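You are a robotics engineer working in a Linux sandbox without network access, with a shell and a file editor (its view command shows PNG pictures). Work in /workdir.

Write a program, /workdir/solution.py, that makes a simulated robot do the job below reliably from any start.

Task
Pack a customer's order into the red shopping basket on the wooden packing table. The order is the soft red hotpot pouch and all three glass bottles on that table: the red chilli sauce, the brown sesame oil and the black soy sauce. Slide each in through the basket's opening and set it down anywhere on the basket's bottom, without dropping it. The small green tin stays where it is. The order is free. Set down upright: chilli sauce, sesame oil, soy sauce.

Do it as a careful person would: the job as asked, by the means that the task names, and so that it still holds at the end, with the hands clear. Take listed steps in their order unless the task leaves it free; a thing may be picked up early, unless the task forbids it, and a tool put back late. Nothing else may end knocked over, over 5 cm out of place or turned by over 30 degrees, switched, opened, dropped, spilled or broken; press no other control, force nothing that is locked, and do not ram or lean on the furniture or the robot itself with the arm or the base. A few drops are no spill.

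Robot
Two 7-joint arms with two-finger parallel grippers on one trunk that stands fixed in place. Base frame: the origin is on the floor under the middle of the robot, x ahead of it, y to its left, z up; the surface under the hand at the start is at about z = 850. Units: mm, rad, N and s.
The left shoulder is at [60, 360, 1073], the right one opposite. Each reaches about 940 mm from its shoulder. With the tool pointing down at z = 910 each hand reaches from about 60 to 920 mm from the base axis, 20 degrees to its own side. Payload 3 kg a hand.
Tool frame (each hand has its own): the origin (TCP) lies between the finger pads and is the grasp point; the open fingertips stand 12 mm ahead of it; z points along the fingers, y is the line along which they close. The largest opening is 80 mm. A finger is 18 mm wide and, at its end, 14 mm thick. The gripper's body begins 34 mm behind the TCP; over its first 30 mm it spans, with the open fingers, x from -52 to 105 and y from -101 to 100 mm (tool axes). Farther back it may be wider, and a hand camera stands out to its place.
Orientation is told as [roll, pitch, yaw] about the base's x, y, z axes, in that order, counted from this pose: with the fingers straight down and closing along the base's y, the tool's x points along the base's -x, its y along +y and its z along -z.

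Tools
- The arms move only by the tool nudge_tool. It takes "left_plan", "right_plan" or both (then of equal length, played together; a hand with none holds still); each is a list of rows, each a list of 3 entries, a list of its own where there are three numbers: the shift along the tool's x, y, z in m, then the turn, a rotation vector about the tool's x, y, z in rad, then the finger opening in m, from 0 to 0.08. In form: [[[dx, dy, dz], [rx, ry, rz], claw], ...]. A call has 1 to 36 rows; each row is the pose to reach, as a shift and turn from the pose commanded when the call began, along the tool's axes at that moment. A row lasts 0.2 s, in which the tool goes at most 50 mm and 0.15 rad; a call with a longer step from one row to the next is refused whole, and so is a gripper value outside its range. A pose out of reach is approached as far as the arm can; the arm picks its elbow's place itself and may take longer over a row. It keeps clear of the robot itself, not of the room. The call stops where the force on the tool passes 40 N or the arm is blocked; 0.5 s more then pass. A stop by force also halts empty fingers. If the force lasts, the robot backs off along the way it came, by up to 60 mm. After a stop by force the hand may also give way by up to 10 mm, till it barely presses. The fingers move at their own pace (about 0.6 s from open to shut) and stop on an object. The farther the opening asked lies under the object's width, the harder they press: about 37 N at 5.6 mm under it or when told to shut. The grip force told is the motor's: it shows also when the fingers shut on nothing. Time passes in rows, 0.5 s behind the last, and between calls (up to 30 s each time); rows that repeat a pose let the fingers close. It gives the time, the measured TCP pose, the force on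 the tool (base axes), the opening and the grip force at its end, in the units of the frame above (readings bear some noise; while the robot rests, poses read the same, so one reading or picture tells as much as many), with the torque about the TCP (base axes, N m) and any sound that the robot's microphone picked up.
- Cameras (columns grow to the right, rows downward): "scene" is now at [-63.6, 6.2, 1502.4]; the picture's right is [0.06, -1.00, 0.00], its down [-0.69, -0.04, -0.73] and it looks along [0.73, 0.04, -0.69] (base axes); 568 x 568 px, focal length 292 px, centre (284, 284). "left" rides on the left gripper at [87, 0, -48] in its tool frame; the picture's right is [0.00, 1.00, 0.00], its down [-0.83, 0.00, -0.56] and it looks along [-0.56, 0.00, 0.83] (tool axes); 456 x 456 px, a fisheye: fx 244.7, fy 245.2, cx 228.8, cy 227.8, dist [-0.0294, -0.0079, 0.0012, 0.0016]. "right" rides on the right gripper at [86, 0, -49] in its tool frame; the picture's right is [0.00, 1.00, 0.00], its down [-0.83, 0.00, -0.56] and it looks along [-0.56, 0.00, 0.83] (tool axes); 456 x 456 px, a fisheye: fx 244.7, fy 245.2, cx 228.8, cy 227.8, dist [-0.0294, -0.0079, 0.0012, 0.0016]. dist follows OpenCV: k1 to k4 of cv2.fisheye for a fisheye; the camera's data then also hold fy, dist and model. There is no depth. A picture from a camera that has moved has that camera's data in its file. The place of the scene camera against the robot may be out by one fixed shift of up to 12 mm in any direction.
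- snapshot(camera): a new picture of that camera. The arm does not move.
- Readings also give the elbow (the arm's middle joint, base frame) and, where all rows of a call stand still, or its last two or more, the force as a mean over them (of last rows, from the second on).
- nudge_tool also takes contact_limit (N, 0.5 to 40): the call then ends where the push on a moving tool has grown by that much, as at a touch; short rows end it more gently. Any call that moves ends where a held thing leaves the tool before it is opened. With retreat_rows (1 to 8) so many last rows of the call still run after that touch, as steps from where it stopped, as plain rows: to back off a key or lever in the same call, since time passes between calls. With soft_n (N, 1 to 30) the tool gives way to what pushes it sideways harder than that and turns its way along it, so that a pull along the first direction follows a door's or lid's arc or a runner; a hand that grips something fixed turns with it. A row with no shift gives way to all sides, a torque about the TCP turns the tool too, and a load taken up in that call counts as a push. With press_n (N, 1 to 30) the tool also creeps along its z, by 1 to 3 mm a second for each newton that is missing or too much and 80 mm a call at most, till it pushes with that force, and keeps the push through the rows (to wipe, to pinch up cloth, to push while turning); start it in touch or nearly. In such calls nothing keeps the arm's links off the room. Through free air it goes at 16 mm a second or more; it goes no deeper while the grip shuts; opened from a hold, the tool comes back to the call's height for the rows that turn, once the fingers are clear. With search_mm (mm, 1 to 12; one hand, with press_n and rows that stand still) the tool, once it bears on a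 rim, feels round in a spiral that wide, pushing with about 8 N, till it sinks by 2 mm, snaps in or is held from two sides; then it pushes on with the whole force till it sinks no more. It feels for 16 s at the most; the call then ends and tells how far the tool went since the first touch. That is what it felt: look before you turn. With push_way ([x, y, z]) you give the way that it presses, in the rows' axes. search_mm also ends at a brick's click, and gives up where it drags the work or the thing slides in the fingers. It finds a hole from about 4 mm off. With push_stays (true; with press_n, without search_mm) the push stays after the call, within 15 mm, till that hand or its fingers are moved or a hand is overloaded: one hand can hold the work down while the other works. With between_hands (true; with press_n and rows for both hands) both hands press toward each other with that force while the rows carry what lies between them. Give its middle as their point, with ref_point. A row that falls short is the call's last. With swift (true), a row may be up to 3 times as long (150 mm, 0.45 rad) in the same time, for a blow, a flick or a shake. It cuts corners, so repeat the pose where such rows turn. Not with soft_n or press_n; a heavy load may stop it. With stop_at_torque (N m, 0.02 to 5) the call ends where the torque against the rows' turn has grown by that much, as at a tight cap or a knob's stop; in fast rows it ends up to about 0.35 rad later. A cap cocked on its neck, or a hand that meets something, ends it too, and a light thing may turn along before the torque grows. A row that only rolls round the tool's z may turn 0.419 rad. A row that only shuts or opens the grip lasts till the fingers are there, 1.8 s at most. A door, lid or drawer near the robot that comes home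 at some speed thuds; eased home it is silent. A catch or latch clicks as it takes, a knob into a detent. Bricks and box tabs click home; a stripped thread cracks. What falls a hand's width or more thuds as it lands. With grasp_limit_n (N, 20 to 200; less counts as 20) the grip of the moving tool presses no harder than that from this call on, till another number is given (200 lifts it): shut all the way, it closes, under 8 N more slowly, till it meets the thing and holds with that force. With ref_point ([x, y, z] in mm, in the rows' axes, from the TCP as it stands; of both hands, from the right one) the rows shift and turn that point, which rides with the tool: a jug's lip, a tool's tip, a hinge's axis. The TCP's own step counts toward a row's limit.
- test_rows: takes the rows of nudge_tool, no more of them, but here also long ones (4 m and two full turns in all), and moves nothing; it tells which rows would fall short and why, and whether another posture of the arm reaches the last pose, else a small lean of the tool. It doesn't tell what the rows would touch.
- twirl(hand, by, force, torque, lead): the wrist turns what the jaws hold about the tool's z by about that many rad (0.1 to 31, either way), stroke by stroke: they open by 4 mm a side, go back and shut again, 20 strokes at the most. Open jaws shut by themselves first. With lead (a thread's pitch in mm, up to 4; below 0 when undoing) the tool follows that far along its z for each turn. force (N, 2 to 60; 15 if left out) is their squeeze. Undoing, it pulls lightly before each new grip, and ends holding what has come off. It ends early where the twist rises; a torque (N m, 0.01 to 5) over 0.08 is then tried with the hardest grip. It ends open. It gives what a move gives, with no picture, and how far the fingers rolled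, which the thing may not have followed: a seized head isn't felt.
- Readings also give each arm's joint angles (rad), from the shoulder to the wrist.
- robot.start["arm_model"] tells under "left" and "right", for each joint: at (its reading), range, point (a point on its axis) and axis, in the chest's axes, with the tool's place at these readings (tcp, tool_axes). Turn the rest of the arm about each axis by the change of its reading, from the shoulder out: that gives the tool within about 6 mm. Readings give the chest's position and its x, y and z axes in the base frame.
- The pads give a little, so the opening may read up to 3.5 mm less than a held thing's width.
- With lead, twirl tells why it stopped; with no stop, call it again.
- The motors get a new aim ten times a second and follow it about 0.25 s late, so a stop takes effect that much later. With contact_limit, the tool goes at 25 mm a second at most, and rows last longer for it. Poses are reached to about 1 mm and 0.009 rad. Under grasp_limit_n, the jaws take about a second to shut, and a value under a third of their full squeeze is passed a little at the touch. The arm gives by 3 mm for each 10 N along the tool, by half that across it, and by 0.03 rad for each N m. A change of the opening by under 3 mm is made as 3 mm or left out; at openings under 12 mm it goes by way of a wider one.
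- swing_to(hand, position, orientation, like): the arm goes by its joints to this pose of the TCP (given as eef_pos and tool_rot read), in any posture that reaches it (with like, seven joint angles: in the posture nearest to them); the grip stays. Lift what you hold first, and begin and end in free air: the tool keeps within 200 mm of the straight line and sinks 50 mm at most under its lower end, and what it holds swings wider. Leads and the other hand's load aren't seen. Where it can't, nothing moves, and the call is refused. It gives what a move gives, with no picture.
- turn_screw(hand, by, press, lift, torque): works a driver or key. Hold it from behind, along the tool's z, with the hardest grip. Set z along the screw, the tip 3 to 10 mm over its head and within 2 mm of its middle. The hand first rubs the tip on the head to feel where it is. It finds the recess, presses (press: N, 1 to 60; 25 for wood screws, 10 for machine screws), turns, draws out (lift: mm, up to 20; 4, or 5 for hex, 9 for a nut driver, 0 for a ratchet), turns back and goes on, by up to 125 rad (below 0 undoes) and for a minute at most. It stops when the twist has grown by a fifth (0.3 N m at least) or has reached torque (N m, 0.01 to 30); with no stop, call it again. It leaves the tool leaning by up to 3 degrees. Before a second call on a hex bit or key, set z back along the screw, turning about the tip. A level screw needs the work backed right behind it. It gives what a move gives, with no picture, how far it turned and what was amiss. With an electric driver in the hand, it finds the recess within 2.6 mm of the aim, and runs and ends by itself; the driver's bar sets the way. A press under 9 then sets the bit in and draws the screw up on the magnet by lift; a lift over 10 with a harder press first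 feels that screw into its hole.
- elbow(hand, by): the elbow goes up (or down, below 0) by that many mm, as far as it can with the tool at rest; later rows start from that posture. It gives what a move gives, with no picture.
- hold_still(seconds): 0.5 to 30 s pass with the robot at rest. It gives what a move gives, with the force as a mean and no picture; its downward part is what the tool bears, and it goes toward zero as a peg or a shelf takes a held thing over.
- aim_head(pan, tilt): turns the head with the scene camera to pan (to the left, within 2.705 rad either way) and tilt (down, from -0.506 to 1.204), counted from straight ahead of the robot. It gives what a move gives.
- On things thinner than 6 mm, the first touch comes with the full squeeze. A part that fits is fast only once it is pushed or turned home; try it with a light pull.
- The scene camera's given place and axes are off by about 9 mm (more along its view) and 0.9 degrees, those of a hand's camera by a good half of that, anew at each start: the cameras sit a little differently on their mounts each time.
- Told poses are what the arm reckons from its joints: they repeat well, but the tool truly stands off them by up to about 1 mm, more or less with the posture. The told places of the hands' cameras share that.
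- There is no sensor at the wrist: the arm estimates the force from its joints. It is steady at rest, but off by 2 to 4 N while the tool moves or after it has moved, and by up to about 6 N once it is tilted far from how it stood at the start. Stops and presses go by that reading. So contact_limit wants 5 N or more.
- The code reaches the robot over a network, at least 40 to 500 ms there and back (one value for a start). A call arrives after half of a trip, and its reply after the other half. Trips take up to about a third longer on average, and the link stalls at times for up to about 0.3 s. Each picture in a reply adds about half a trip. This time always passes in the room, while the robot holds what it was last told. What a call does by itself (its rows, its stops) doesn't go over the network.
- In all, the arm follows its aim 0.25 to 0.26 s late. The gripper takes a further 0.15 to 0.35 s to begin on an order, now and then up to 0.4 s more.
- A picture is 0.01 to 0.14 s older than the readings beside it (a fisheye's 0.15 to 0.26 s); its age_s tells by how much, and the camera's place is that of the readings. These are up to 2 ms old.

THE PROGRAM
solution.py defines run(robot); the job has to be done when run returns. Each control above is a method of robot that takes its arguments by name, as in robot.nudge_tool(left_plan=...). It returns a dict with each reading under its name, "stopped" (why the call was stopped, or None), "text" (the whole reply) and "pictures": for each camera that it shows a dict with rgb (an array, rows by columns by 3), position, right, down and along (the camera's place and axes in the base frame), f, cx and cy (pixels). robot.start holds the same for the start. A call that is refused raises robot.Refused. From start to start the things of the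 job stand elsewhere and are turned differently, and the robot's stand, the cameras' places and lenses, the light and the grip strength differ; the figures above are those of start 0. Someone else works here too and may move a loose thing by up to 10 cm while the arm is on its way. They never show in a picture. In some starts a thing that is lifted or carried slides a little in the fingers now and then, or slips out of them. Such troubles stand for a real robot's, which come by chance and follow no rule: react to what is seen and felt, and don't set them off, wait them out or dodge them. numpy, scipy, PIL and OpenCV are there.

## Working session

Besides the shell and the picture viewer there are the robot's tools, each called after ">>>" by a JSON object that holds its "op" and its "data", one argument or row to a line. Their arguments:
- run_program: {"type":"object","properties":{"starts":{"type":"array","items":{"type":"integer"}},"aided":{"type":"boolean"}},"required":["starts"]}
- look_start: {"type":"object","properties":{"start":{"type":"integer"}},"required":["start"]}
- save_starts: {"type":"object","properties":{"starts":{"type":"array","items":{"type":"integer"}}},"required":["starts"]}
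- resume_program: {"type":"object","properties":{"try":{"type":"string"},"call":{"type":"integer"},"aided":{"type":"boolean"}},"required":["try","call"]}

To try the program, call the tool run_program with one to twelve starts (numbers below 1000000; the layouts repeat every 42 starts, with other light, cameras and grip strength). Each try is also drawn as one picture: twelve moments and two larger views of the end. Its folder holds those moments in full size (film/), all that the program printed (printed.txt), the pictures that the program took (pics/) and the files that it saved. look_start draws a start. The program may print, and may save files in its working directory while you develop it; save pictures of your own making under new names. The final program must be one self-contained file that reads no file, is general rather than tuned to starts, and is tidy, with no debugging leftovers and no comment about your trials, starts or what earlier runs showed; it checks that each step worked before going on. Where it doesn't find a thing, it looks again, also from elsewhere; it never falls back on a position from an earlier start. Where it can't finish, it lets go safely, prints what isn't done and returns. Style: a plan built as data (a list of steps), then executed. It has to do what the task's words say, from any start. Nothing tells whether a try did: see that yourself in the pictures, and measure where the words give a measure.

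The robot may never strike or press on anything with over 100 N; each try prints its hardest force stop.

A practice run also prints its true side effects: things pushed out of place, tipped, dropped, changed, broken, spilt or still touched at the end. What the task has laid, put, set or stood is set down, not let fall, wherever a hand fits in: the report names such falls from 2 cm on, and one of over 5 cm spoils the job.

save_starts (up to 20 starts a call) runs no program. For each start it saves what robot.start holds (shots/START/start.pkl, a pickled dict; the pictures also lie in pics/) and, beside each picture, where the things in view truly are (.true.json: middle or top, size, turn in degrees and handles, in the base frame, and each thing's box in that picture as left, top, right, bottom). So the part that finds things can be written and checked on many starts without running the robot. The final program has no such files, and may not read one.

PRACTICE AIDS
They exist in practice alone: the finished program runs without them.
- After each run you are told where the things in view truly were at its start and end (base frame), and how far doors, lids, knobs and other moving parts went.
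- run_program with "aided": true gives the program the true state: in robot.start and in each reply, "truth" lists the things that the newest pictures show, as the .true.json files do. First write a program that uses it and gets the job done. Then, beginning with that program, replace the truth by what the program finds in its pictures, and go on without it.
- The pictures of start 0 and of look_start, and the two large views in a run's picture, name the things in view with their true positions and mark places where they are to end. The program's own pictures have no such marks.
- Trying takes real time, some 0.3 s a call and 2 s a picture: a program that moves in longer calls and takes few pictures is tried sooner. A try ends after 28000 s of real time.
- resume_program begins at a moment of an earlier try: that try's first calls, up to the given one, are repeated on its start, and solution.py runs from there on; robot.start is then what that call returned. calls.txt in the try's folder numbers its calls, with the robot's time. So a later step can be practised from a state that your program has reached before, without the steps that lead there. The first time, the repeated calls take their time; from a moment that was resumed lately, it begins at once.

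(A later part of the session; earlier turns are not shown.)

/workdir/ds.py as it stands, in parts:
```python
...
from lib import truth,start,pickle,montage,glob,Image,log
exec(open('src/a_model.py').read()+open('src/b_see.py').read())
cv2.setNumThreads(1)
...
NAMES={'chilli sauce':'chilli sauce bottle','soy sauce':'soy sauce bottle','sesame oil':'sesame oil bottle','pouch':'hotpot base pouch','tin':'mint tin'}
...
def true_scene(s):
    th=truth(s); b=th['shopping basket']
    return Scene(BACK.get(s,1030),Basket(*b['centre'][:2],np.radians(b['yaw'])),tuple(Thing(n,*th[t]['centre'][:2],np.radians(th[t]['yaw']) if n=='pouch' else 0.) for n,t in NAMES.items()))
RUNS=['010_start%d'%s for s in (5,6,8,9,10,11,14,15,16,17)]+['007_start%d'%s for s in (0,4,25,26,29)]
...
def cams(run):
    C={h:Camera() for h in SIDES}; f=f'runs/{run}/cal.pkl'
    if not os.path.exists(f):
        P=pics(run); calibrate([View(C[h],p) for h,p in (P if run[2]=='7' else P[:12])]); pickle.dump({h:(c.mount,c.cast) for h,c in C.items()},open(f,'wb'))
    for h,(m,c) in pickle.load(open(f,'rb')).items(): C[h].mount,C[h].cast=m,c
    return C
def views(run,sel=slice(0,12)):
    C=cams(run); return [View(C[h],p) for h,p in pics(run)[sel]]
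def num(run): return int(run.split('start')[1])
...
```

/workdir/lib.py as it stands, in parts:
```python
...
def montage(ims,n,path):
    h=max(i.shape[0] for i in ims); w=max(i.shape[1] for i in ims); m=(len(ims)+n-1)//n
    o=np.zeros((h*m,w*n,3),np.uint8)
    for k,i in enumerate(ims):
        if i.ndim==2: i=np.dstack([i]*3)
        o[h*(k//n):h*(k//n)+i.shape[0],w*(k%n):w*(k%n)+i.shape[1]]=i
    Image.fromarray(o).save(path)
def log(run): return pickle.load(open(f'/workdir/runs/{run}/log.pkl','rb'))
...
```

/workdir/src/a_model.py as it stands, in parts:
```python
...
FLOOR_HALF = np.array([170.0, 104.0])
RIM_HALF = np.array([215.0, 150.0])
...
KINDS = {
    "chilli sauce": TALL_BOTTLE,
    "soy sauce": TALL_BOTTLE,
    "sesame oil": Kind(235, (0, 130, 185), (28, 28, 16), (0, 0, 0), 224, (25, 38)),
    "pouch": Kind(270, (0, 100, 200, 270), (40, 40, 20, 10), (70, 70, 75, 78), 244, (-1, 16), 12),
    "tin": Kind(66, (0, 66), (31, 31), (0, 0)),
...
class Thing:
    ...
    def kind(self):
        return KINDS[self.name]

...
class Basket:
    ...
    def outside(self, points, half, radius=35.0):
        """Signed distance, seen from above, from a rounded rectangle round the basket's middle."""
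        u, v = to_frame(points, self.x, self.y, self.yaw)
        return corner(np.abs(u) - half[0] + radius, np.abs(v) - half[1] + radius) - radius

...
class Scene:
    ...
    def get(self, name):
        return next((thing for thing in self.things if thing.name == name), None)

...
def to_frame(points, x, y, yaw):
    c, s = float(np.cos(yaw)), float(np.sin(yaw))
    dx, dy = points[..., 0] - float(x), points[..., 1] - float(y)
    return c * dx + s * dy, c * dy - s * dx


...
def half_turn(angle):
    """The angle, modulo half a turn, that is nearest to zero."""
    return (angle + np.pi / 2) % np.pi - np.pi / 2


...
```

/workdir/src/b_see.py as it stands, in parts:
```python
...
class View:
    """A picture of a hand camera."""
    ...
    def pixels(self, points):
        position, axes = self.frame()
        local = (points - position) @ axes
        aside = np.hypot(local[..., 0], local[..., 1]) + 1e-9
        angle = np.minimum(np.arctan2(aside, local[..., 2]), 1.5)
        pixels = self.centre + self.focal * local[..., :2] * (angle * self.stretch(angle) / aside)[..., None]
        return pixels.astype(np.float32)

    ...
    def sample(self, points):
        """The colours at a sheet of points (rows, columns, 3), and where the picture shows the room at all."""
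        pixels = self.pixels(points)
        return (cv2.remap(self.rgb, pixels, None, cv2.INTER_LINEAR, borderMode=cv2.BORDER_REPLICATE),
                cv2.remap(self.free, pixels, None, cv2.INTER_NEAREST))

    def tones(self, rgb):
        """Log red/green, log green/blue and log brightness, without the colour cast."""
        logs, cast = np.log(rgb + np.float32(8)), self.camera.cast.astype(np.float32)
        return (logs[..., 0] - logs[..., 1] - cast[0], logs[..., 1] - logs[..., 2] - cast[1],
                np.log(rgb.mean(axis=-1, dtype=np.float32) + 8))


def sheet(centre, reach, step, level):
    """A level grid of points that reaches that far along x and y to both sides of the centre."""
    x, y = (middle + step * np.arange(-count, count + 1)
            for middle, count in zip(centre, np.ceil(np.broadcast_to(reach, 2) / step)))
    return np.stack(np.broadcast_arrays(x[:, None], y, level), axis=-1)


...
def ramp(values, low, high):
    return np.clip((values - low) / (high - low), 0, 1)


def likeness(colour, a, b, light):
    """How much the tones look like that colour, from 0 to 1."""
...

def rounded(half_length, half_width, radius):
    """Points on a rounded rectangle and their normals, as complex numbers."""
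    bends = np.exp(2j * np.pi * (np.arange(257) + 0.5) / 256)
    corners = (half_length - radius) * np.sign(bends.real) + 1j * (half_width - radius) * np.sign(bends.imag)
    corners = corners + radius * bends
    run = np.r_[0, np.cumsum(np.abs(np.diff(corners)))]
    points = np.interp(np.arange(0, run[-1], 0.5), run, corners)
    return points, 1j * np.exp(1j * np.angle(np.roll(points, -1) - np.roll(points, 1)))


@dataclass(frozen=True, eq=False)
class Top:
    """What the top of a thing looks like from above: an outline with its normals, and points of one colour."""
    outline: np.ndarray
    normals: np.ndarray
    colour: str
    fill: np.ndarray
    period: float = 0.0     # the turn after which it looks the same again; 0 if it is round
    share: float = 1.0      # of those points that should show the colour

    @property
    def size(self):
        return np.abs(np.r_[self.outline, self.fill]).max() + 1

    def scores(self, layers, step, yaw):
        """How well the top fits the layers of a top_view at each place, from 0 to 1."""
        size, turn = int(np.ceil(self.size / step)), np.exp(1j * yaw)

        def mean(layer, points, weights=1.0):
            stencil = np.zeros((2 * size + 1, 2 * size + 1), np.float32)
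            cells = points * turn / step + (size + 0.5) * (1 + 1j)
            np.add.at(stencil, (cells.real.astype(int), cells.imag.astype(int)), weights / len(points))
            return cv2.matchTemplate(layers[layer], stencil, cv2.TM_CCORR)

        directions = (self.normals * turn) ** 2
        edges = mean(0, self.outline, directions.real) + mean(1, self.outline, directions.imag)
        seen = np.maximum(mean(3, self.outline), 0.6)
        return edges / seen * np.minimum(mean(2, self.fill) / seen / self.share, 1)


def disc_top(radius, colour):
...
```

```bash
cd /workdir && cat > e5.py <<'EOF'
from ds import *
D=np.arange(0,260,10.); A=[];B={}
for run in RUNS:
    V=views(run); sc=true_scene(num(run)); t=sc.get('pouch'); u=np.linspace(-65,65,27)
    P=np.stack(np.broadcast_arrays(t.x+np.cos(t.yaw)*u-5*np.sin(t.yaw),t.y+np.sin(t.yaw)*u+5*np.cos(t.yaw),1120-D[:,None]),-1)
    def col(P,c):
        n=d=0
        for v in V: rgb,f=v.sample(P); n=n+(f*likeness(c,*v.tones(rgb))).sum(1); d=d+f.sum(1)
        return n/np.maximum(d,1)
    A.append(col(P,'red'))
    for n in ('chilli sauce','soy sauce'):
        t=sc.get(n); P=np.stack(np.broadcast_arrays(t.x+u/10,t.y,1100-D[:,None]),-1)
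        for c in ('red','yellow'): B.setdefault((n,c),[]).append(col(P,c))
f=lambda a:' '.join('%3d'%x for x in a)
print(f(D)); print(f(100*np.mean(A,0))); print(f(100*np.min(A,0)))
for k,v in B.items(): print(k); print(f(100*np.min(v,0))); print(f(100*np.max(v,0)))
EOF
python3 e5.py
```

```text
  0  10  20  30  40  50  60  70  80  90 100 110 120 130 140 150 160 170 180 190 200 210 220 230 240 250
 55  81  83  71  75  72  86  89  90  84  79  80  84  88  91  92  93  89  84  79  73  69  66  63  61  59
 28  65  56  51  52  53  61  73  79  77  56  51  56  69  80  78  80  79  75  68  60  57  54  49  49  41
('chilli sauce', 'red')
 99  99 100  99  63  30  38  48  47  54  67  63  59  65  68  76  78  69  54  45  20  19  19  19  16  22
100 100 100 100 100  97  71  92  99  99 100 100 100 100 100 100  99 100  98  93  93  85  84  80  87  88
('chilli sauce', 'yellow')
  0   0   0   0   0   0   0   0   0   0   0   0   0   0   0   0   0   0   0   0   0   0   0   0   0   0
  0   0   0   0   8   5   0  17  18  17  15  20  20  19  17  16  14  12  11  28  29  30  25  31  27  30
('soy sauce', 'red')
 86 100 100  84  24   3   0   0   0   0   0   3  10  11   1   0   0   5   2   0   0   0   0   0   0   0
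100 100 100 100  98  72  57  40  36  30  28  40  46  53  51  53  54  43  54  39  39  37  33  35  33  49
('soy sauce', 'yellow')
  0   0   0   0   0   0   0   9  31  50  53  11   3   0   0   0   0   0   9   6  11   7  10   7  10  13
  0   0   0   0   4   7  22  83  98 100  87  63  56  52  35  25  19  25  42  62  71  76  77  84  88  83
```

```bash
cd /workdir && python3 - <<'EOF'
s=open('src/b_see.py').read()
s=s[:s.index('def rounded(')]+'''def rounded(half_length, half_width, radius):
    """Points on a rounded rectangle, as complex numbers, and the squares of their normals."""
    bends = np.exp(2j * np.pi * (np.arange(257) + 0.5) / 256)
    corners = (half_length - radius) * np.sign(bends.real) + 1j * (half_width - radius) * np.sign(bends.imag)
    corners = corners + radius * bends
    run = np.r_[0, np.cumsum(np.abs(np.diff(corners)))]
    points = np.interp(np.arange(0, run[-1], 0.5), run, corners)
    return points, -np.exp(2j * np.angle(np.roll(points, -1) - np.roll(points, 1)))


@dataclass(frozen=True, eq=False)
class Top:
    """What a thing looks like from above: edges along its top's outline, and a colour somewhat lower down."""
    outline: np.ndarray
    edges: np.ndarray       # the squared normal at each point of the outline, times its weight
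    colour: str
    fill: np.ndarray        # points that have the colour
    depth: float            # of those points under the top
    period: float = 0.0     # the turn after which it looks the same again; 0 if it is round

    @property
    def size(self):
        return np.abs(np.r_[self.outline, self.fill]).max() + 1

    def layers(self, views, points):
        """What the views agree on at a level sheet of points: edge directions, the colour, and being in view."""
        step, total = points[0, 1, 1] - points[0, 0, 1], 0
        for view in views:
            (rgb, free), (lower, free_lower) = view.sample(points), view.sample(points - (0, 0, self.depth))
            tones = cv2.GaussianBlur(np.dstack(view.tones(rgb)) * np.float32([1, 0.5, 0.6]), (0, 0), 0.8)
            along, across = np.gradient(tones, axis=(0, 1))
            strength = (along ** 2 + across ** 2).sum(axis=2) + np.float32(FAINT_EDGE * step) ** 2
            layers = [(along ** 2 - across ** 2).sum(axis=2) / strength, 2 * (along * across).sum(axis=2) / strength,
                      likeness(self.colour, *view.tones(lower)), np.ones_like(strength)]
            total = total + (free & free_lower) * np.array(layers)
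        return total / (total[3] + np.float32(0.04 * len(views)))

    def scores(self, layers, step, yaw):
        """How well the top, turned by yaw, fits the layers at each place, from 0 to 1."""
        size, turn = int(np.ceil(self.size / step)), np.exp(1j * yaw)

        def mean(layer, points, weights=1.0):
            stencil = np.zeros((2 * size + 1, 2 * size + 1), np.float32)
            cells = points * turn / step + (size + 0.5) * (1 + 1j)
            np.add.at(stencil, (cells.real.astype(int), cells.imag.astype(int)), weights / len(points))
            return cv2.matchTemplate(layers[layer], stencil, cv2.TM_CCORR)

        edges, seen = self.edges * turn ** 2, np.maximum(mean(3, self.outline), 0.6)
        fit = mean(0, self.outline, edges.real) + mean(1, self.outline, edges.imag)
        return fit / seen * ramp(mean(2, self.fill) / seen, 0.2, 0.75)


def disc_top(radius, colour, depth):
    outline, edges = rounded(radius, radius, radius)
    return Top(outline, edges, colour, np.outer((0.3, 0.55, 0.8), outline).ravel(), depth)


def pouch_top():
    """The sealed edge, which bows towards the pouch's back. Like edges beside or beyond it count against it."""
    along, beyond = np.arange(-75, 75.1, 0.5), np.arange(3, 22, 0.5)
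    seal = along + 1j * (10 - along ** 2 / 1100)
    parts = (seal, seal + 13j, seal - 13j, seal[0] - beyond, seal[-1] + beyond)
    edges = np.repeat((-1, 0.4, 0.4, 0.8, 0.8), [len(part) for part in parts])
    return Top(np.concatenate(parts), edges * len(edges) / len(seal), "red", 0.85 * along + 4j, 75, 2 * np.pi)


def basket_top():
    outline, edges = np.hstack([rounded(*(RIM_HALF - inset), 44 - inset) for inset in (3, 11)])
    return Top(outline, edges, "red", rounded(*(RIM_HALF - 24), 25)[0], 0, np.pi)


RED_CAP, BASKET_TOP = disc_top(15.5, "red", 6), basket_top()
TOPS = {"pouch": pouch_top(), "chilli sauce": RED_CAP, "soy sauce": RED_CAP,
        "sesame oil": disc_top(15.5, "yellow", 6), "tin": disc_top(31, "grey", 0)}
FAINT_EDGE = 0.03           # change of tone per mm
CHAMFER = 3.0               # the edges of a top show this far under its highest point


def match(views, top, level, centre, reach, step, yaws, allowed=None):
    """The best fit of a top near a centre: its score, its x and y, and its yaw."""
    places = sheet(centre, reach, step, level - CHAMFER)
    border = (np.ceil(np.divide(reach, step)) + np.ceil(top.size / step) - 0.5) * step
    layers = top.layers(views, sheet(centre, border, step, level - CHAMFER))
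    mask, best = allowed(places) if allowed else 1, (-1.0, centre, 0.0)
    for yaw in yaws:
        scores = top.scores(layers, step, yaw) * mask
        if scores.max() > best[0]:
            best = scores.max(), places.reshape(-1, 3)[scores.argmax(), :2], yaw
    return best


def locate(views, top, level, centre, reach, allowed=None, yaw=0.0, turn=None):
    """A coarse match at all yaws within turn of yaw, and then a fine one."""
    step = 1 + np.sqrt(top.size) / 5 if np.max(reach) > 50 else 1.5
    turn = top.period / 2 if turn is None else min(turn, top.period / 2)
    yaws = yaw + np.arange(-turn, turn + 1e-6, 1.6 * step / top.size)
    _, centre, yaw = match(views, top, level, centre, reach, step, yaws, allowed)
    yaws = yaw + np.arange(-5, 6) / top.size if top.period else [0.0]
    return match(views, top, level, centre, 2 * step + 2, 1.0, yaws, allowed)
'''
open('src/b_see.py','w').write(s)
EOF
cat > e3.py <<'EOF'
from ds import *
for run in RUNS[int(sys.argv[1])::2]:
    V=views(run); sc=true_scene(num(run)); t0=time.time(); back=sc.back
    o='%2d'%(num(run)); C,R=(back-300,150),(290,620)
    s,xy,yaw=locate(V,BASKET_TOP,1086,(back-300,0),(200,500)); b=sc.basket
    o+=' |B %.2f %+.0f %+.0f %+.1f'%(s,*(xy-(b.x,b.y)),np.degrees(half_turn(yaw-b.yaw)))
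    for n in ('pouch','chilli sauce','soy sauce','sesame oil','tin'):
        t=sc.get(n); top=TOPS[n]; lv=850+t.kind.height
        s,xy,yaw=locate(V,top,lv,t.xy,25)
        o+=' |%s %.2f %+.0f %+.0f'%(n[:3],s,*to_frame(xy,t.x,t.y,t.yaw))+(' %+.0f'%np.degrees((yaw-t.yaw+np.pi)%(2*np.pi)-np.pi) if n=='pouch' else '')
        if n=='soy sauce': continue
        same=[x for x in sc.things if TOPS[x.name] is top]
        for sg in ((1,-1) if n in('pouch','chilli sauce') else (0,)):
            s,xy,yaw=locate(V,top,lv,C,R,lambda p:np.all([np.linalg.norm(p[...,:2]-x.xy,axis=-1)>(100 if n=='pouch' else 40) for x in same],0)&(sg*b.outside(p,RIM_HALF-7)>(20 if sg else -1)))
            o+=' (%.2f)'%(s)
    print(o,'%.0fs'%(time.time()-t0),flush=True)
EOF
sed -i 's/11:1030/11:1080/' ds.py
python3 e3.py 0 > p0.txt & python3 e3.py 1 > p1.txt; wait; cat p0.txt p1.txt
```

```text
 5 |B 0.78 -1 +1 +0.1 |pou 0.55 +2 -0 -0 (0.21) (0.39) |chi 0.77 -1 +0 (0.13) (0.25) |soy 0.76 -0 +0 |ses 0.60 -2 +2 (0.03) |tin 0.71 +0 +2 (0.05) 10s
 8 |B 0.76 +1 -0 +0.1 |pou 0.51 +2 +1 +1 (0.13) (0.21) |chi 0.75 +0 +0 (0.17) (0.25) |soy 0.75 -1 -2 |ses 0.60 -2 -1 (0.13) |tin 0.71 +0 +0 (0.06) 10s
10 |B 0.74 -1 -1 +0.4 |pou 0.66 -2 -1 -1 (0.14) (0.29) |chi 0.77 +0 -1 (0.14) (0.22) |soy 0.77 -1 -1 |ses 0.62 +0 -1 (0.13) |tin 0.57 +0 +0 (0.05) 11s
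14 |B 0.77 +5 +0 -0.4 |pou 0.62 +4 +3 +0 (0.32) (0.37) |chi 0.75 +0 +2 (0.16) (0.20) |soy 0.75 +0 +0 |ses 0.68 +1 +1 (0.09) |tin 0.61 +2 +3 (0.04) 11s
16 |B 0.75 -3 +1 -0.4 |pou 0.58 +0 +1 +1 (0.15) (0.37) |chi 0.65 +0 +0 (0.10) (0.28) |soy 0.76 -0 +0 |ses 0.59 +0 +1 (0.11) |tin 0.58 +1 +0 (0.04) 11s
 0 |B 0.73 +1 +0 +0.2 |pou 0.71 -1 +5 -2 (0.14) (0.32) |chi 0.74 +0 +0 (0.16) (0.19) |soy 0.76 +0 +0 |ses 0.56 -2 +0 (0.27) |tin 0.68 +0 +2 (0.06) 11s
25 |B 0.78 +0 +0 +0.0 |pou 0.69 -0 -2 -1 (0.17) (0.34) |chi 0.64 +0 +0 (0.21) (0.19) |soy 0.73 -2 -1 |ses 0.46 -0 +1 (0.05) |tin 0.51 +0 +0 (0.01) 10s
29 |B 0.74 -1 +1 -0.6 |pou 0.61 -3 +1 -2 (0.27) (0.36) |chi 0.70 -1 +0 (0.13) (0.17) |soy 0.71 -2 +0 |ses 0.43 -0 +2 (0.06) |tin 0.47 +1 +2 (0.03) 11s
 6 |B 0.73 +0 -0 -0.4 |pou 0.65 +4 +0 +0 (0.28) (0.32) |chi 0.69 +0 +0 (0.15) (0.19) |soy 0.73 -2 +0 |ses 0.43 -2 +0 (0.05) |tin 0.59 +1 +0 (0.01) 11s
 9 |B 0.69 -3 -1 +0.5 |pou 0.47 +0 -6 +1 (0.12) (0.24) |chi 0.69 +0 -0 (0.16) (0.26) |soy 0.71 +0 -0 |ses 0.73 +0 +0 (0.11) |tin 0.60 +0 +1 (0.04) 11s
11 |B 0.75 -1 -1 -0.0 |pou 0.58 -2 +0 +0 (0.30) (0.23) |chi 0.71 -0 +0 (0.16) (0.25) |soy 0.77 -2 -1 |ses 0.65 +1 +0 (0.11) |tin 0.64 +0 +0 (0.04) 10s
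15 |B 0.79 -1 -0 -0.3 |pou 0.61 -4 +0 +0 (0.18) (0.43) |chi 0.78 +0 -1 (0.19) (0.26) |soy 0.82 +0 -1 |ses 0.64 +0 +0 (0.10) |tin 0.71 +1 +0 (0.06) 10s
17 |B 0.79 -1 -0 +0.4 |pou 0.67 -6 -1 -1 (0.21) (0.42) |chi 0.78 -2 +0 (0.13) (0.17) |soy 0.74 -3 -2 |ses 0.61 -2 +0 (0.15) |tin 0.59 -2 +0 (0.04) 10s
 4 |B 0.75 +4 +3 +0.4 |pou 0.58 -0 -3 +0 (0.20) (0.21) |chi 0.75 +0 +0 (0.20) (0.22) |soy 0.70 +1 +0 |ses 0.62 +0 +0 (0.05) |tin 0.60 +2 +0 (0.03) 11s
26 |B 0.77 -1 -1 +0.0 |pou 0.56 -6 +0 -1 (0.19) (0.38) |chi 0.70 +0 +2 (0.17) (0.22) |soy 0.71 -1 +0 |ses 0.62 -1 +1 (0.11) |tin 0.58 +0 +0 (0.05) 10s
```

```bash
cd /workdir && cat > e6.py <<'EOF'
from ds import *
def btop(ins,ws):
    parts=[rounded(*(RIM_HALF - i), 44 - i) for i in ins]
    o=np.concatenate([p[0] for p in parts]); e=np.concatenate([p[1]*w for p,w in zip(parts,ws)])*len(ins)/sum(w for w in ws if w>0)
    return Top(o,e,'red',rounded(*(RIM_HALF - 24), 25)[0], 0, np.pi)
T=[btop((3,11),(1,1)),btop((-2,3,7,11,16),(1,1,1,1,1)),btop((-10,-1,3,7,11,15,24),(-1,1,1,1,1,1,-1)),btop((-8,1,5,9,13,22),(-1,1,1,1,1,-1))]
for run in RUNS[int(sys.argv[1])::2]:
    V=views(run); sc=true_scene(num(run)); b=sc.basket; o='%2d'%num(run)
    for t in T:
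        s,xy,yaw=locate(V,t,1086,(b.x+3.3,b.y-2.2),15,yaw=b.yaw+.02,turn=.1)
        o+=' |B %.2f %+.0f %+.0f %+.1f'%(s,*(xy-(b.x,b.y)),np.degrees(half_turn(yaw-b.yaw)))
    print(o,flush=True)
EOF
python3 e6.py 0 > p0.txt & python3 e6.py 1 > p1.txt; wait; cat p0.txt p1.txt
```

```text
 5 |B 0.78 -1 +2 +0.3 |B 0.71 -1 -1 +0.1 |B 0.68 -1 -1 +0.2 |B 0.67 +0 +0 -0.0
 8 |B 0.76 +1 +0 +0.2 |B 0.69 -1 +1 -0.2 |B 0.65 -1 +1 +0.0 |B 0.64 +0 +2 -0.0
10 |B 0.73 -1 -1 +0.3 |B 0.64 -2 +0 +0.2 |B 0.61 -1 -1 +0.5 |B 0.61 +0 -1 +0.1
14 |B 0.77 +1 +1 -0.4 |B 0.71 +1 +0 -0.4 |B 0.68 +1 -1 -0.3 |B 0.65 +2 -2 -0.5
16 |B 0.75 -2 +1 -0.3 |B 0.68 +0 -2 -0.4 |B 0.64 +0 -1 -0.3 |B 0.61 -1 -1 -0.3
 0 |B 0.73 +1 -0 +0.0 |B 0.66 +0 +1 +0.4 |B 0.63 -0 +1 +0.2 |B 0.62 -1 +1 -0.3
25 |B 0.78 +0 +0 -0.1 |B 0.71 -1 -2 -0.2 |B 0.65 -1 -2 -0.1 |B 0.63 +1 -1 -0.0
29 |B 0.74 -1 +0 -0.6 |B 0.67 +1 -2 -0.2 |B 0.62 +0 -1 -0.5 |B 0.60 +0 +1 -0.5
 6 |B 0.73 +0 -1 -0.4 |B 0.67 +1 +0 -0.2 |B 0.64 +1 +0 -0.1 |B 0.63 +2 +0 -0.0
 9 |B 0.69 -3 -3 +0.3 |B 0.62 -1 -1 +1.0 |B 0.59 -1 -1 +0.6 |B 0.59 -1 -2 +0.6
11 |B 0.75 -0 -1 -0.1 |B 0.68 +0 -2 -0.4 |B 0.63 +0 -1 -0.3 |B 0.62 +2 -1 -0.3
15 |B 0.79 -1 -1 -0.4 |B 0.72 -1 -0 +0.1 |B 0.69 -1 -0 -0.1 |B 0.67 -0 -2 -0.0
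17 |B 0.79 -2 +0 +0.3 |B 0.69 -2 +0 +0.4 |B 0.67 -1 -1 +0.7 |B 0.67 -1 -1 +0.3
 4 |B 0.76 +3 +4 +0.3 |B 0.71 +0 +1 +0.2 |B 0.67 +0 +0 +0.2 |B 0.64 +0 +1 -0.3
26 |B 0.77 -1 -1 -0.2 |B 0.70 -1 +1 +0.2 |B 0.65 +0 +1 +0.0 |B 0.64 -1 -1 -0.3
```

```bash
cd /workdir && cat >> ds.py <<'EOF'
def closeups(run):
    """(kind, view, name, truth dict) for the pictures after the survey"""
    st,l=log(run); C=cams(run); th={t['name']:t for t in st.get('truth',[])}; n=0; res=[]; last=None
    for i,(name,kw,r) in enumerate(l):
        for t in r.get('truth') or []: th[t['name']]=t
        if name!='snapshot': last=r; continue
        h=kw['camera']
        if h=='scene': continue
        n+=1
        if n<=12: continue
        p=np.array(last[h+'_eef_pos']); held=last[h+'_finger_gap']<45
        near=min(list(NAMES)[:4],key=lambda k:np.linalg.norm(np.array(th[NAMES[k]]['centre'][:2])-p[:2]))
        res.append((i+1,'held' if held else 'close' if p[2]<1200 else 'home',View(C[h],r['pictures'][h]),near,dict(th)))
    return res
EOF
cat > e7.py <<'EOF'
from ds import *
for run in RUNS[int(sys.argv[1]):10:2]:
    sc=true_scene(num(run)); b=sc.basket; o='%2d'%num(run); ob='   basket'
    for i,kind,v,n,th in closeups(run):
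        t=th[NAMES[n]]; c=np.array(t['centre']); packed=b.outside(c,FLOOR_HALF)<0
        if kind=='close':
            lv=850+KINDS[n].height+4*packed
            s,xy,yaw=locate([v],TOPS[n],lv,c[:2]+(4.3,-3.2),40)
            o+=' |%s%s %.2f %+.0f %+.0f'%(n[:3],'*' if packed else '',s,*(xy-c[:2]))
        if kind=='held' and b.outside(c,FLOOR_HALF)<0:
            s,xy,yaw=locate([v],BASKET_TOP,1086,(b.x+3.3,b.y-2.2),120,yaw=b.yaw+.02,turn=.3)
            ob+=' |%s %.2f %+.0f %+.0f %+.1f'%(n[:3],s,*(xy-(b.x,b.y)),np.degrees(half_turn(yaw-b.yaw)))
    print(o); print(ob,flush=True)
EOF
python3 e7.py 0 > p0.txt & python3 e7.py 1 > p1.txt; wait; cat p0.txt p1.txt
```

```text
 5 |chi 0.97 -0 -2 |chi* 0.86 -2 -3 |soy 0.95 -0 +1 |soy* 0.75 -0 +1 |pou 0.74 -3 +2 |pou* 0.82 -9 -16 |ses 0.84 -1 +1 |ses 0.86 -2 -0 |ses 0.85 -2 -0 |ses* 0.93 -0 -0
   basket |chi 0.73 +3 +3 +0.3 |soy 0.65 +0 +4 -0.1 |pou 0.63 +0 +4 -0.5 |ses 0.70 -1 +3 +0.3
 8 |chi 0.97 -3 +1 |chi* 0.91 -2 +4 |soy 0.95 +1 -3 |soy 0.95 -2 -2 |soy 0.96 -2 +3 |soy* 0.64 -1 +3 |ses 0.86 -4 +1 |ses* 0.82 -1 +3 |pou 0.77 -3 +4 |pou* 0.83 +1 +4
   basket |chi 0.57 -1 +4 +0.1 |soy 0.68 -3 +3 +0.2 |ses 0.74 -3 +4 +0.3 |pou 0.61 -2 +2 +0.4
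10 |ses 0.92 -0 -2 |ses* 0.95 -3 -0 |chi 0.98 -0 -2 |chi* 0.89 -1 -1 |pou 0.42 +21 +18 |pou* 0.68 -0 +3 |soy 0.97 -1 -1 |soy* 0.68 -2 -0
   basket |ses 0.58 -1 -0 +0.6 |chi 0.66 -1 -0 -0.0 |pou 0.66 -2 -1 +0.3 |soy 0.67 +1 +1 +0.4
14 |soy 0.97 -0 -1 |soy* 0.79 -1 -0 |ses 0.88 +1 -1 |ses* 0.96 +1 -2 |chi 0.95 -1 -0 |chi* 0.69 -2 +1 |pou 0.75 +19 -10 |pou* 0.75 +41 +36
   basket |soy 0.73 +4 +4 -0.3 |ses 0.60 +6 +4 -0.5 |chi 0.73 -1 -3 -0.5 |pou 0.73 +4 +4 -0.0
16 |chi 0.95 -1 -0 |chi* 0.62 -3 +2 |soy 0.97 -3 -0 |soy* 0.78 -2 +2 |ses 0.95 -3 +1 |ses* 0.95 -2 +4 |pou 0.69 -41 +21 |pou* 0.70 +34 +30
   basket |chi 0.63 -5 -0 -0.9 |soy 0.60 -1 -3 -0.1 |ses 0.70 -4 -0 +0.1 |pou 0.67 +2 +3 -0.3
 6 |pou 0.58 -41 +11 |pou* 0.73 -9 -5 |ses 0.91 +0 -0 |ses 0.91 +1 -0 |ses 0.91 +1 -0 |ses* 0.96 -0 +0 |soy 0.98 +1 -0 |soy* 0.74 -0 -0 |chi 0.98 -0 -0 |chi* 0.69 -1 -1
   basket |pou 0.53 -2 -5 +0.6 |ses 0.69 +1 -3 -1.0 |soy 0.66 +3 +1 +0.3 |chi 0.74 -1 +0 -0.0
 9 |chi 0.97 -0 -3 |chi* 0.92 -3 -1 |pou 0.54 -2 -3 |pou* 0.70 +33 +37 |ses 0.91 -0 -0 |ses* 0.96 -2 +0 |soy 0.97 -0 -2 |soy* 0.81 -2 -1
   basket |chi 0.61 +4 -3 +0.1 |pou 0.67 -3 -4 +0.3 |ses 0.59 -6 -4 +0.3 |soy 0.63 -5 -4 +0.2
11 |ses 0.93 -0 -0 |ses* 0.97 -2 -0 |pou 0.75 -2 -1 |pou* 0.82 -1 +23 |chi 0.97 -1 -0 |chi 0.96 -2 -0 |chi 0.96 +1 -1 |chi* 0.74 -0 -2 |soy 0.97 -1 -1 |soy* 0.83 -3 +3
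   basket |ses 0.70 -2 -3 -0.3 |pou 0.53 -10 -1 +1.0 |chi 0.69 -3 -4 -0.3 |soy 0.66 -1 -0 -0.3
15 |chi 0.98 +0 -0 |chi* 0.94 -0 -0 |ses 0.92 -0 -2 |ses* 0.96 -1 -0 |pou 0.33 +9 +28 |pou* 0.53 -28 -29 |soy 0.97 -0 -1 |soy* 0.71 -1 +2
   basket |chi 0.67 +1 +2 -0.5 |ses 0.43 +2 +3 +0.2 |pou 0.61 +2 +4 -0.0 |soy 0.69 +0 +3 -0.1
17 |soy 0.96 -0 -0 |soy* 0.86 -0 -1 |chi 0.93 +0 -0 |chi* 0.75 -2 -2 |ses 0.95 -2 -0 |ses* 0.91 -1 -0 |pou 0.62 -7 +16 |pou* 0.78 +6 +15
   basket |soy 0.75 +2 +2 +0.1 |chi 0.69 +0 +4 +0.2 |ses 0.75 +3 +2 +0.2 |pou 0.58 -3 +3 +2.0
```

```bash
cd /workdir && cat > e8.py <<'EOF'
from ds import *
def draw(v,P,c,im):
    for p in v.pixels(P): cv2.circle(im,(int(p[0]),int(p[1])),1,c,-1)
ims=[]
for run in RUNS[:10]:
    sc=true_scene(num(run)); b=sc.basket
    for i,kind,v,n,th in closeups(run):
        t=th[NAMES[n]]; c=np.array(t['centre']); packed=b.outside(c,FLOOR_HALF)<0
        if kind=='close' and n=='pouch':
            lv=1120+4*packed; im=np.clip(v.rgb*1.4,0,255).astype(np.uint8)
            s,xy,yaw=locate([v],TOPS[n],lv,c[:2]+(4.3,-3.2),40)
            o=TOPS[n].outline[:301:15]*np.exp(1j*yaw); draw(v,np.c_[xy[0]+o.real,xy[1]+o.imag,0*o.real+lv-3],(0,255,255),im)
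            cv2.putText(im,'%d %s'%(num(run),t.get('top_z','')),(5,440),0,.6,(255,255,255)); ims.append(im[:400,50:-50])
montage(ims,5,'v/a.png')
EOF
python3 e8.py
```

```text
(no output)
```

View /workdir/v/a.png

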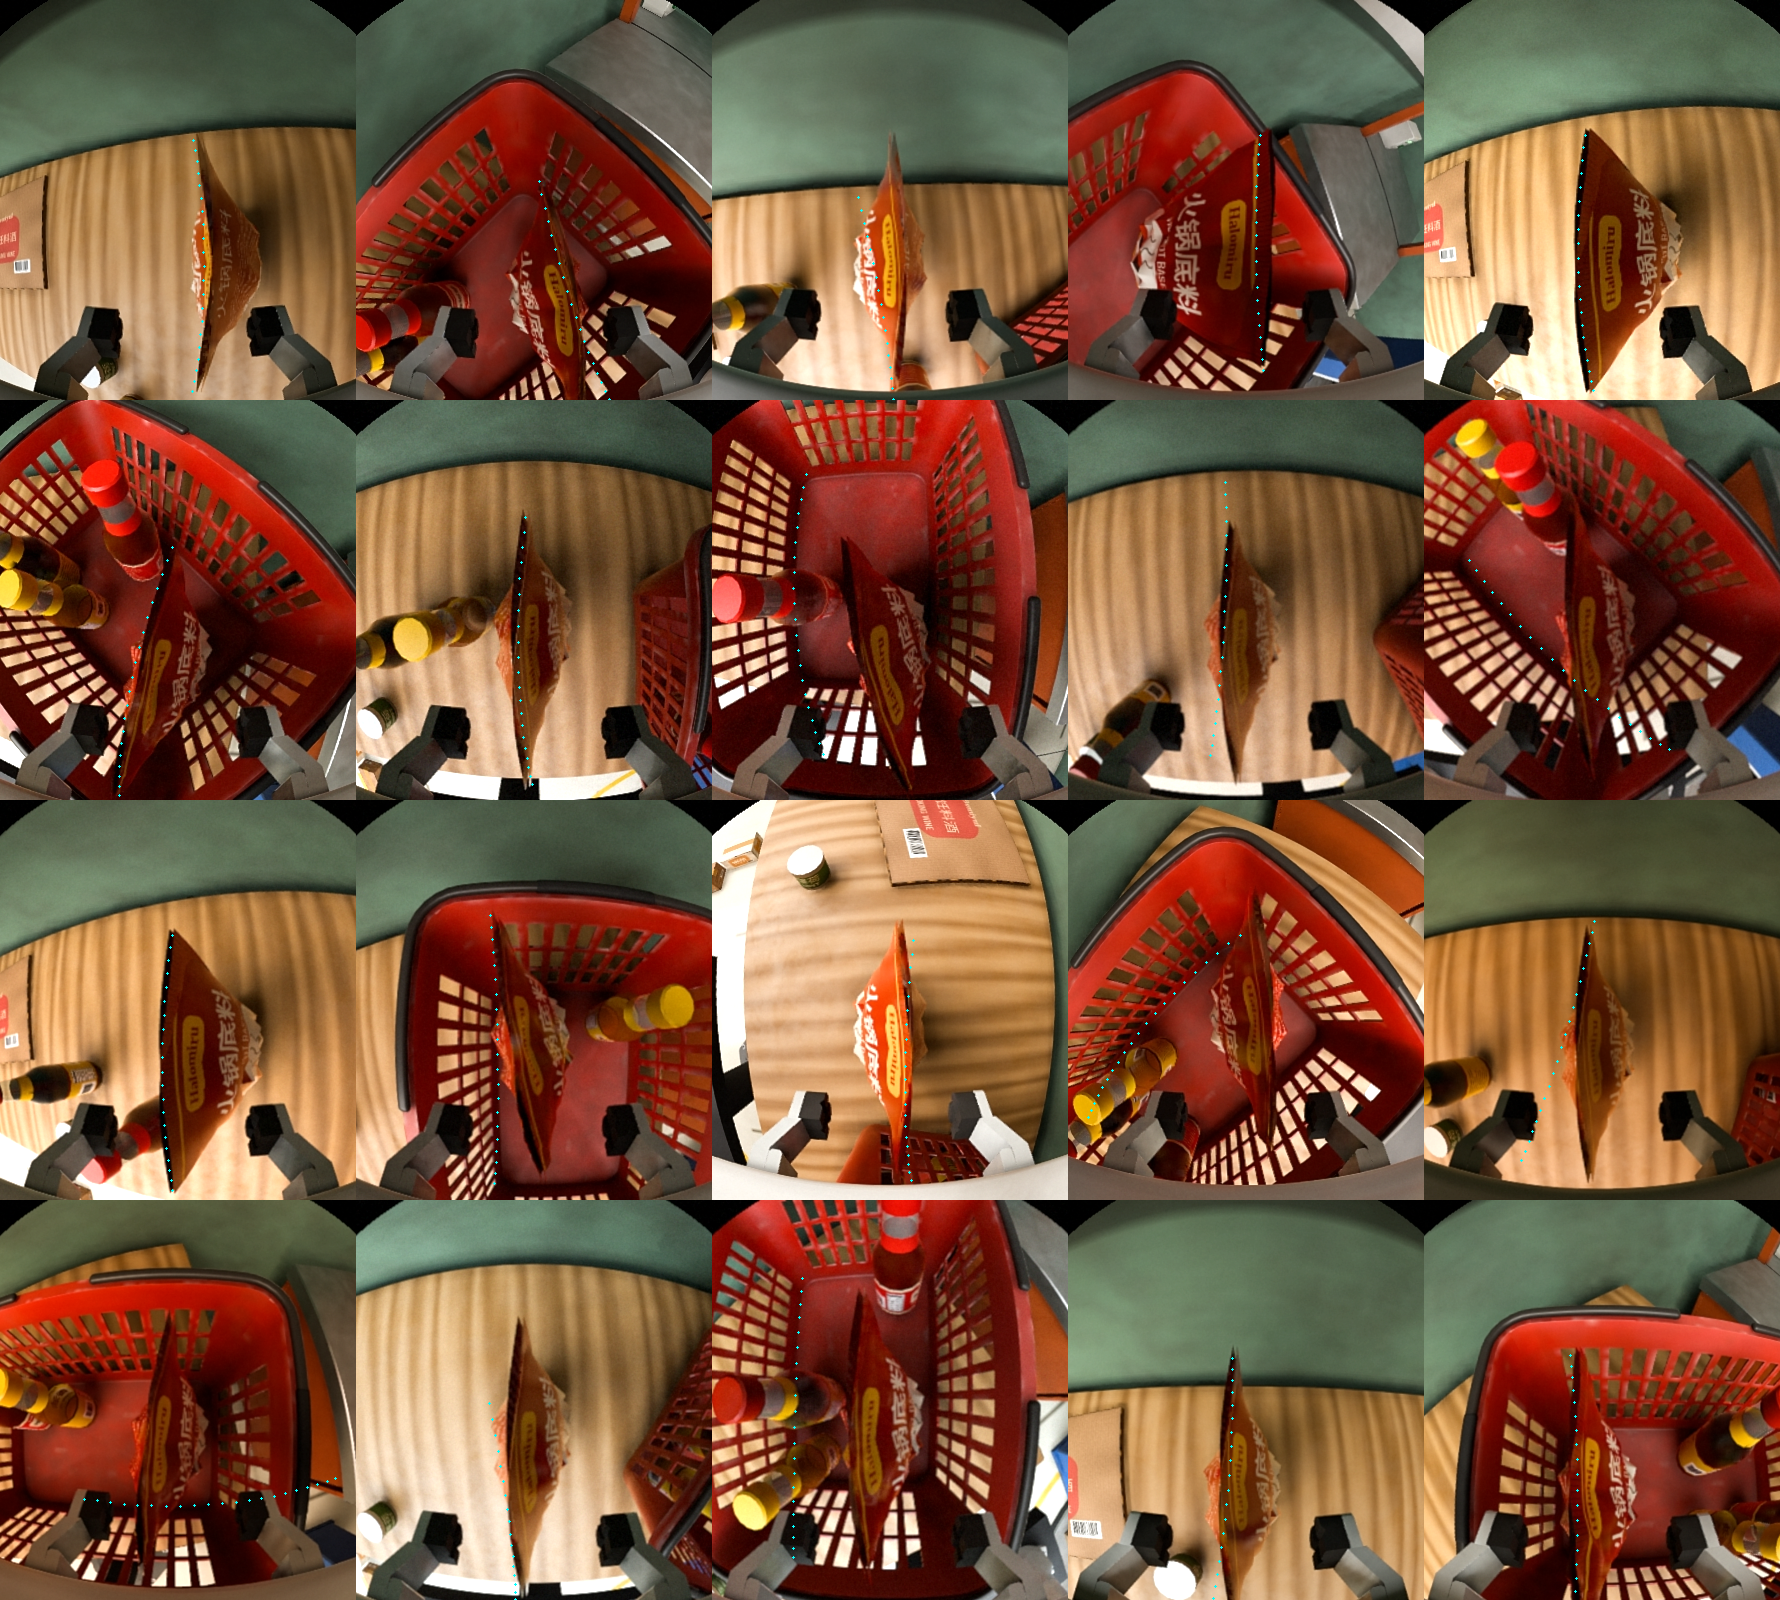

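```bash
cd /workdir && python3 - <<'EOF'
s=open('src/b_see.py').read()
s=s.replace('''    outline, edges = np.hstack([rounded(*(RIM_HALF - inset), 44 - inset) for inset in (3, 11)])
    return Top(outline, edges, "red"''','''    """The band of the rim. Like edges beside it count against it."""
    parts = [np.array(rounded(*(RIM_HALF - inset), 44 - inset)) * [[1], [weight]]
             for inset, weight in ((-10, -1.4), (-1, 1.4), (3, 1.4), (7, 1.4), (11, 1.4), (15, 1.4), (24, -1.4))]
    return Top(*np.hstack(parts), "red"''')
open('src/b_see.py','w').write(s)
EOF
cat > e9.py <<'EOF'
from ds import *
ims=[]
for run in RUNS[:10]:
    sc=true_scene(num(run)); b=sc.basket
    for i,kind,v,n,th in closeups(run):
        t=th[NAMES[n]]; c=np.array(t['centre']); packed=b.outside(c,FLOOR_HALF)<0
        if kind=='close' and n=='pouch':
            P=sheet(c[:2],110,1.,1118+4*packed); rgb,f=v.sample(P); a,bb,l=v.tones(rgb)
            l=np.log(rgb[...,0]+np.float32(8))
            l=cv2.GaussianBlur(l,(0,0),.8)
            val=cv2.morphologyEx(l,cv2.MORPH_BLACKHAT,cv2.getStructuringElement(cv2.MORPH_ELLIPSE,(9,9)))
            ims+= [np.clip(rgb*1.5,0,255).astype(np.uint8)*f[...,None],(ramp(val,0,.5)*255*f).astype(np.uint8)]
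montage(ims,8,'v/a.png')
EOF
python3 e9.py
```

```text
(no output)
```

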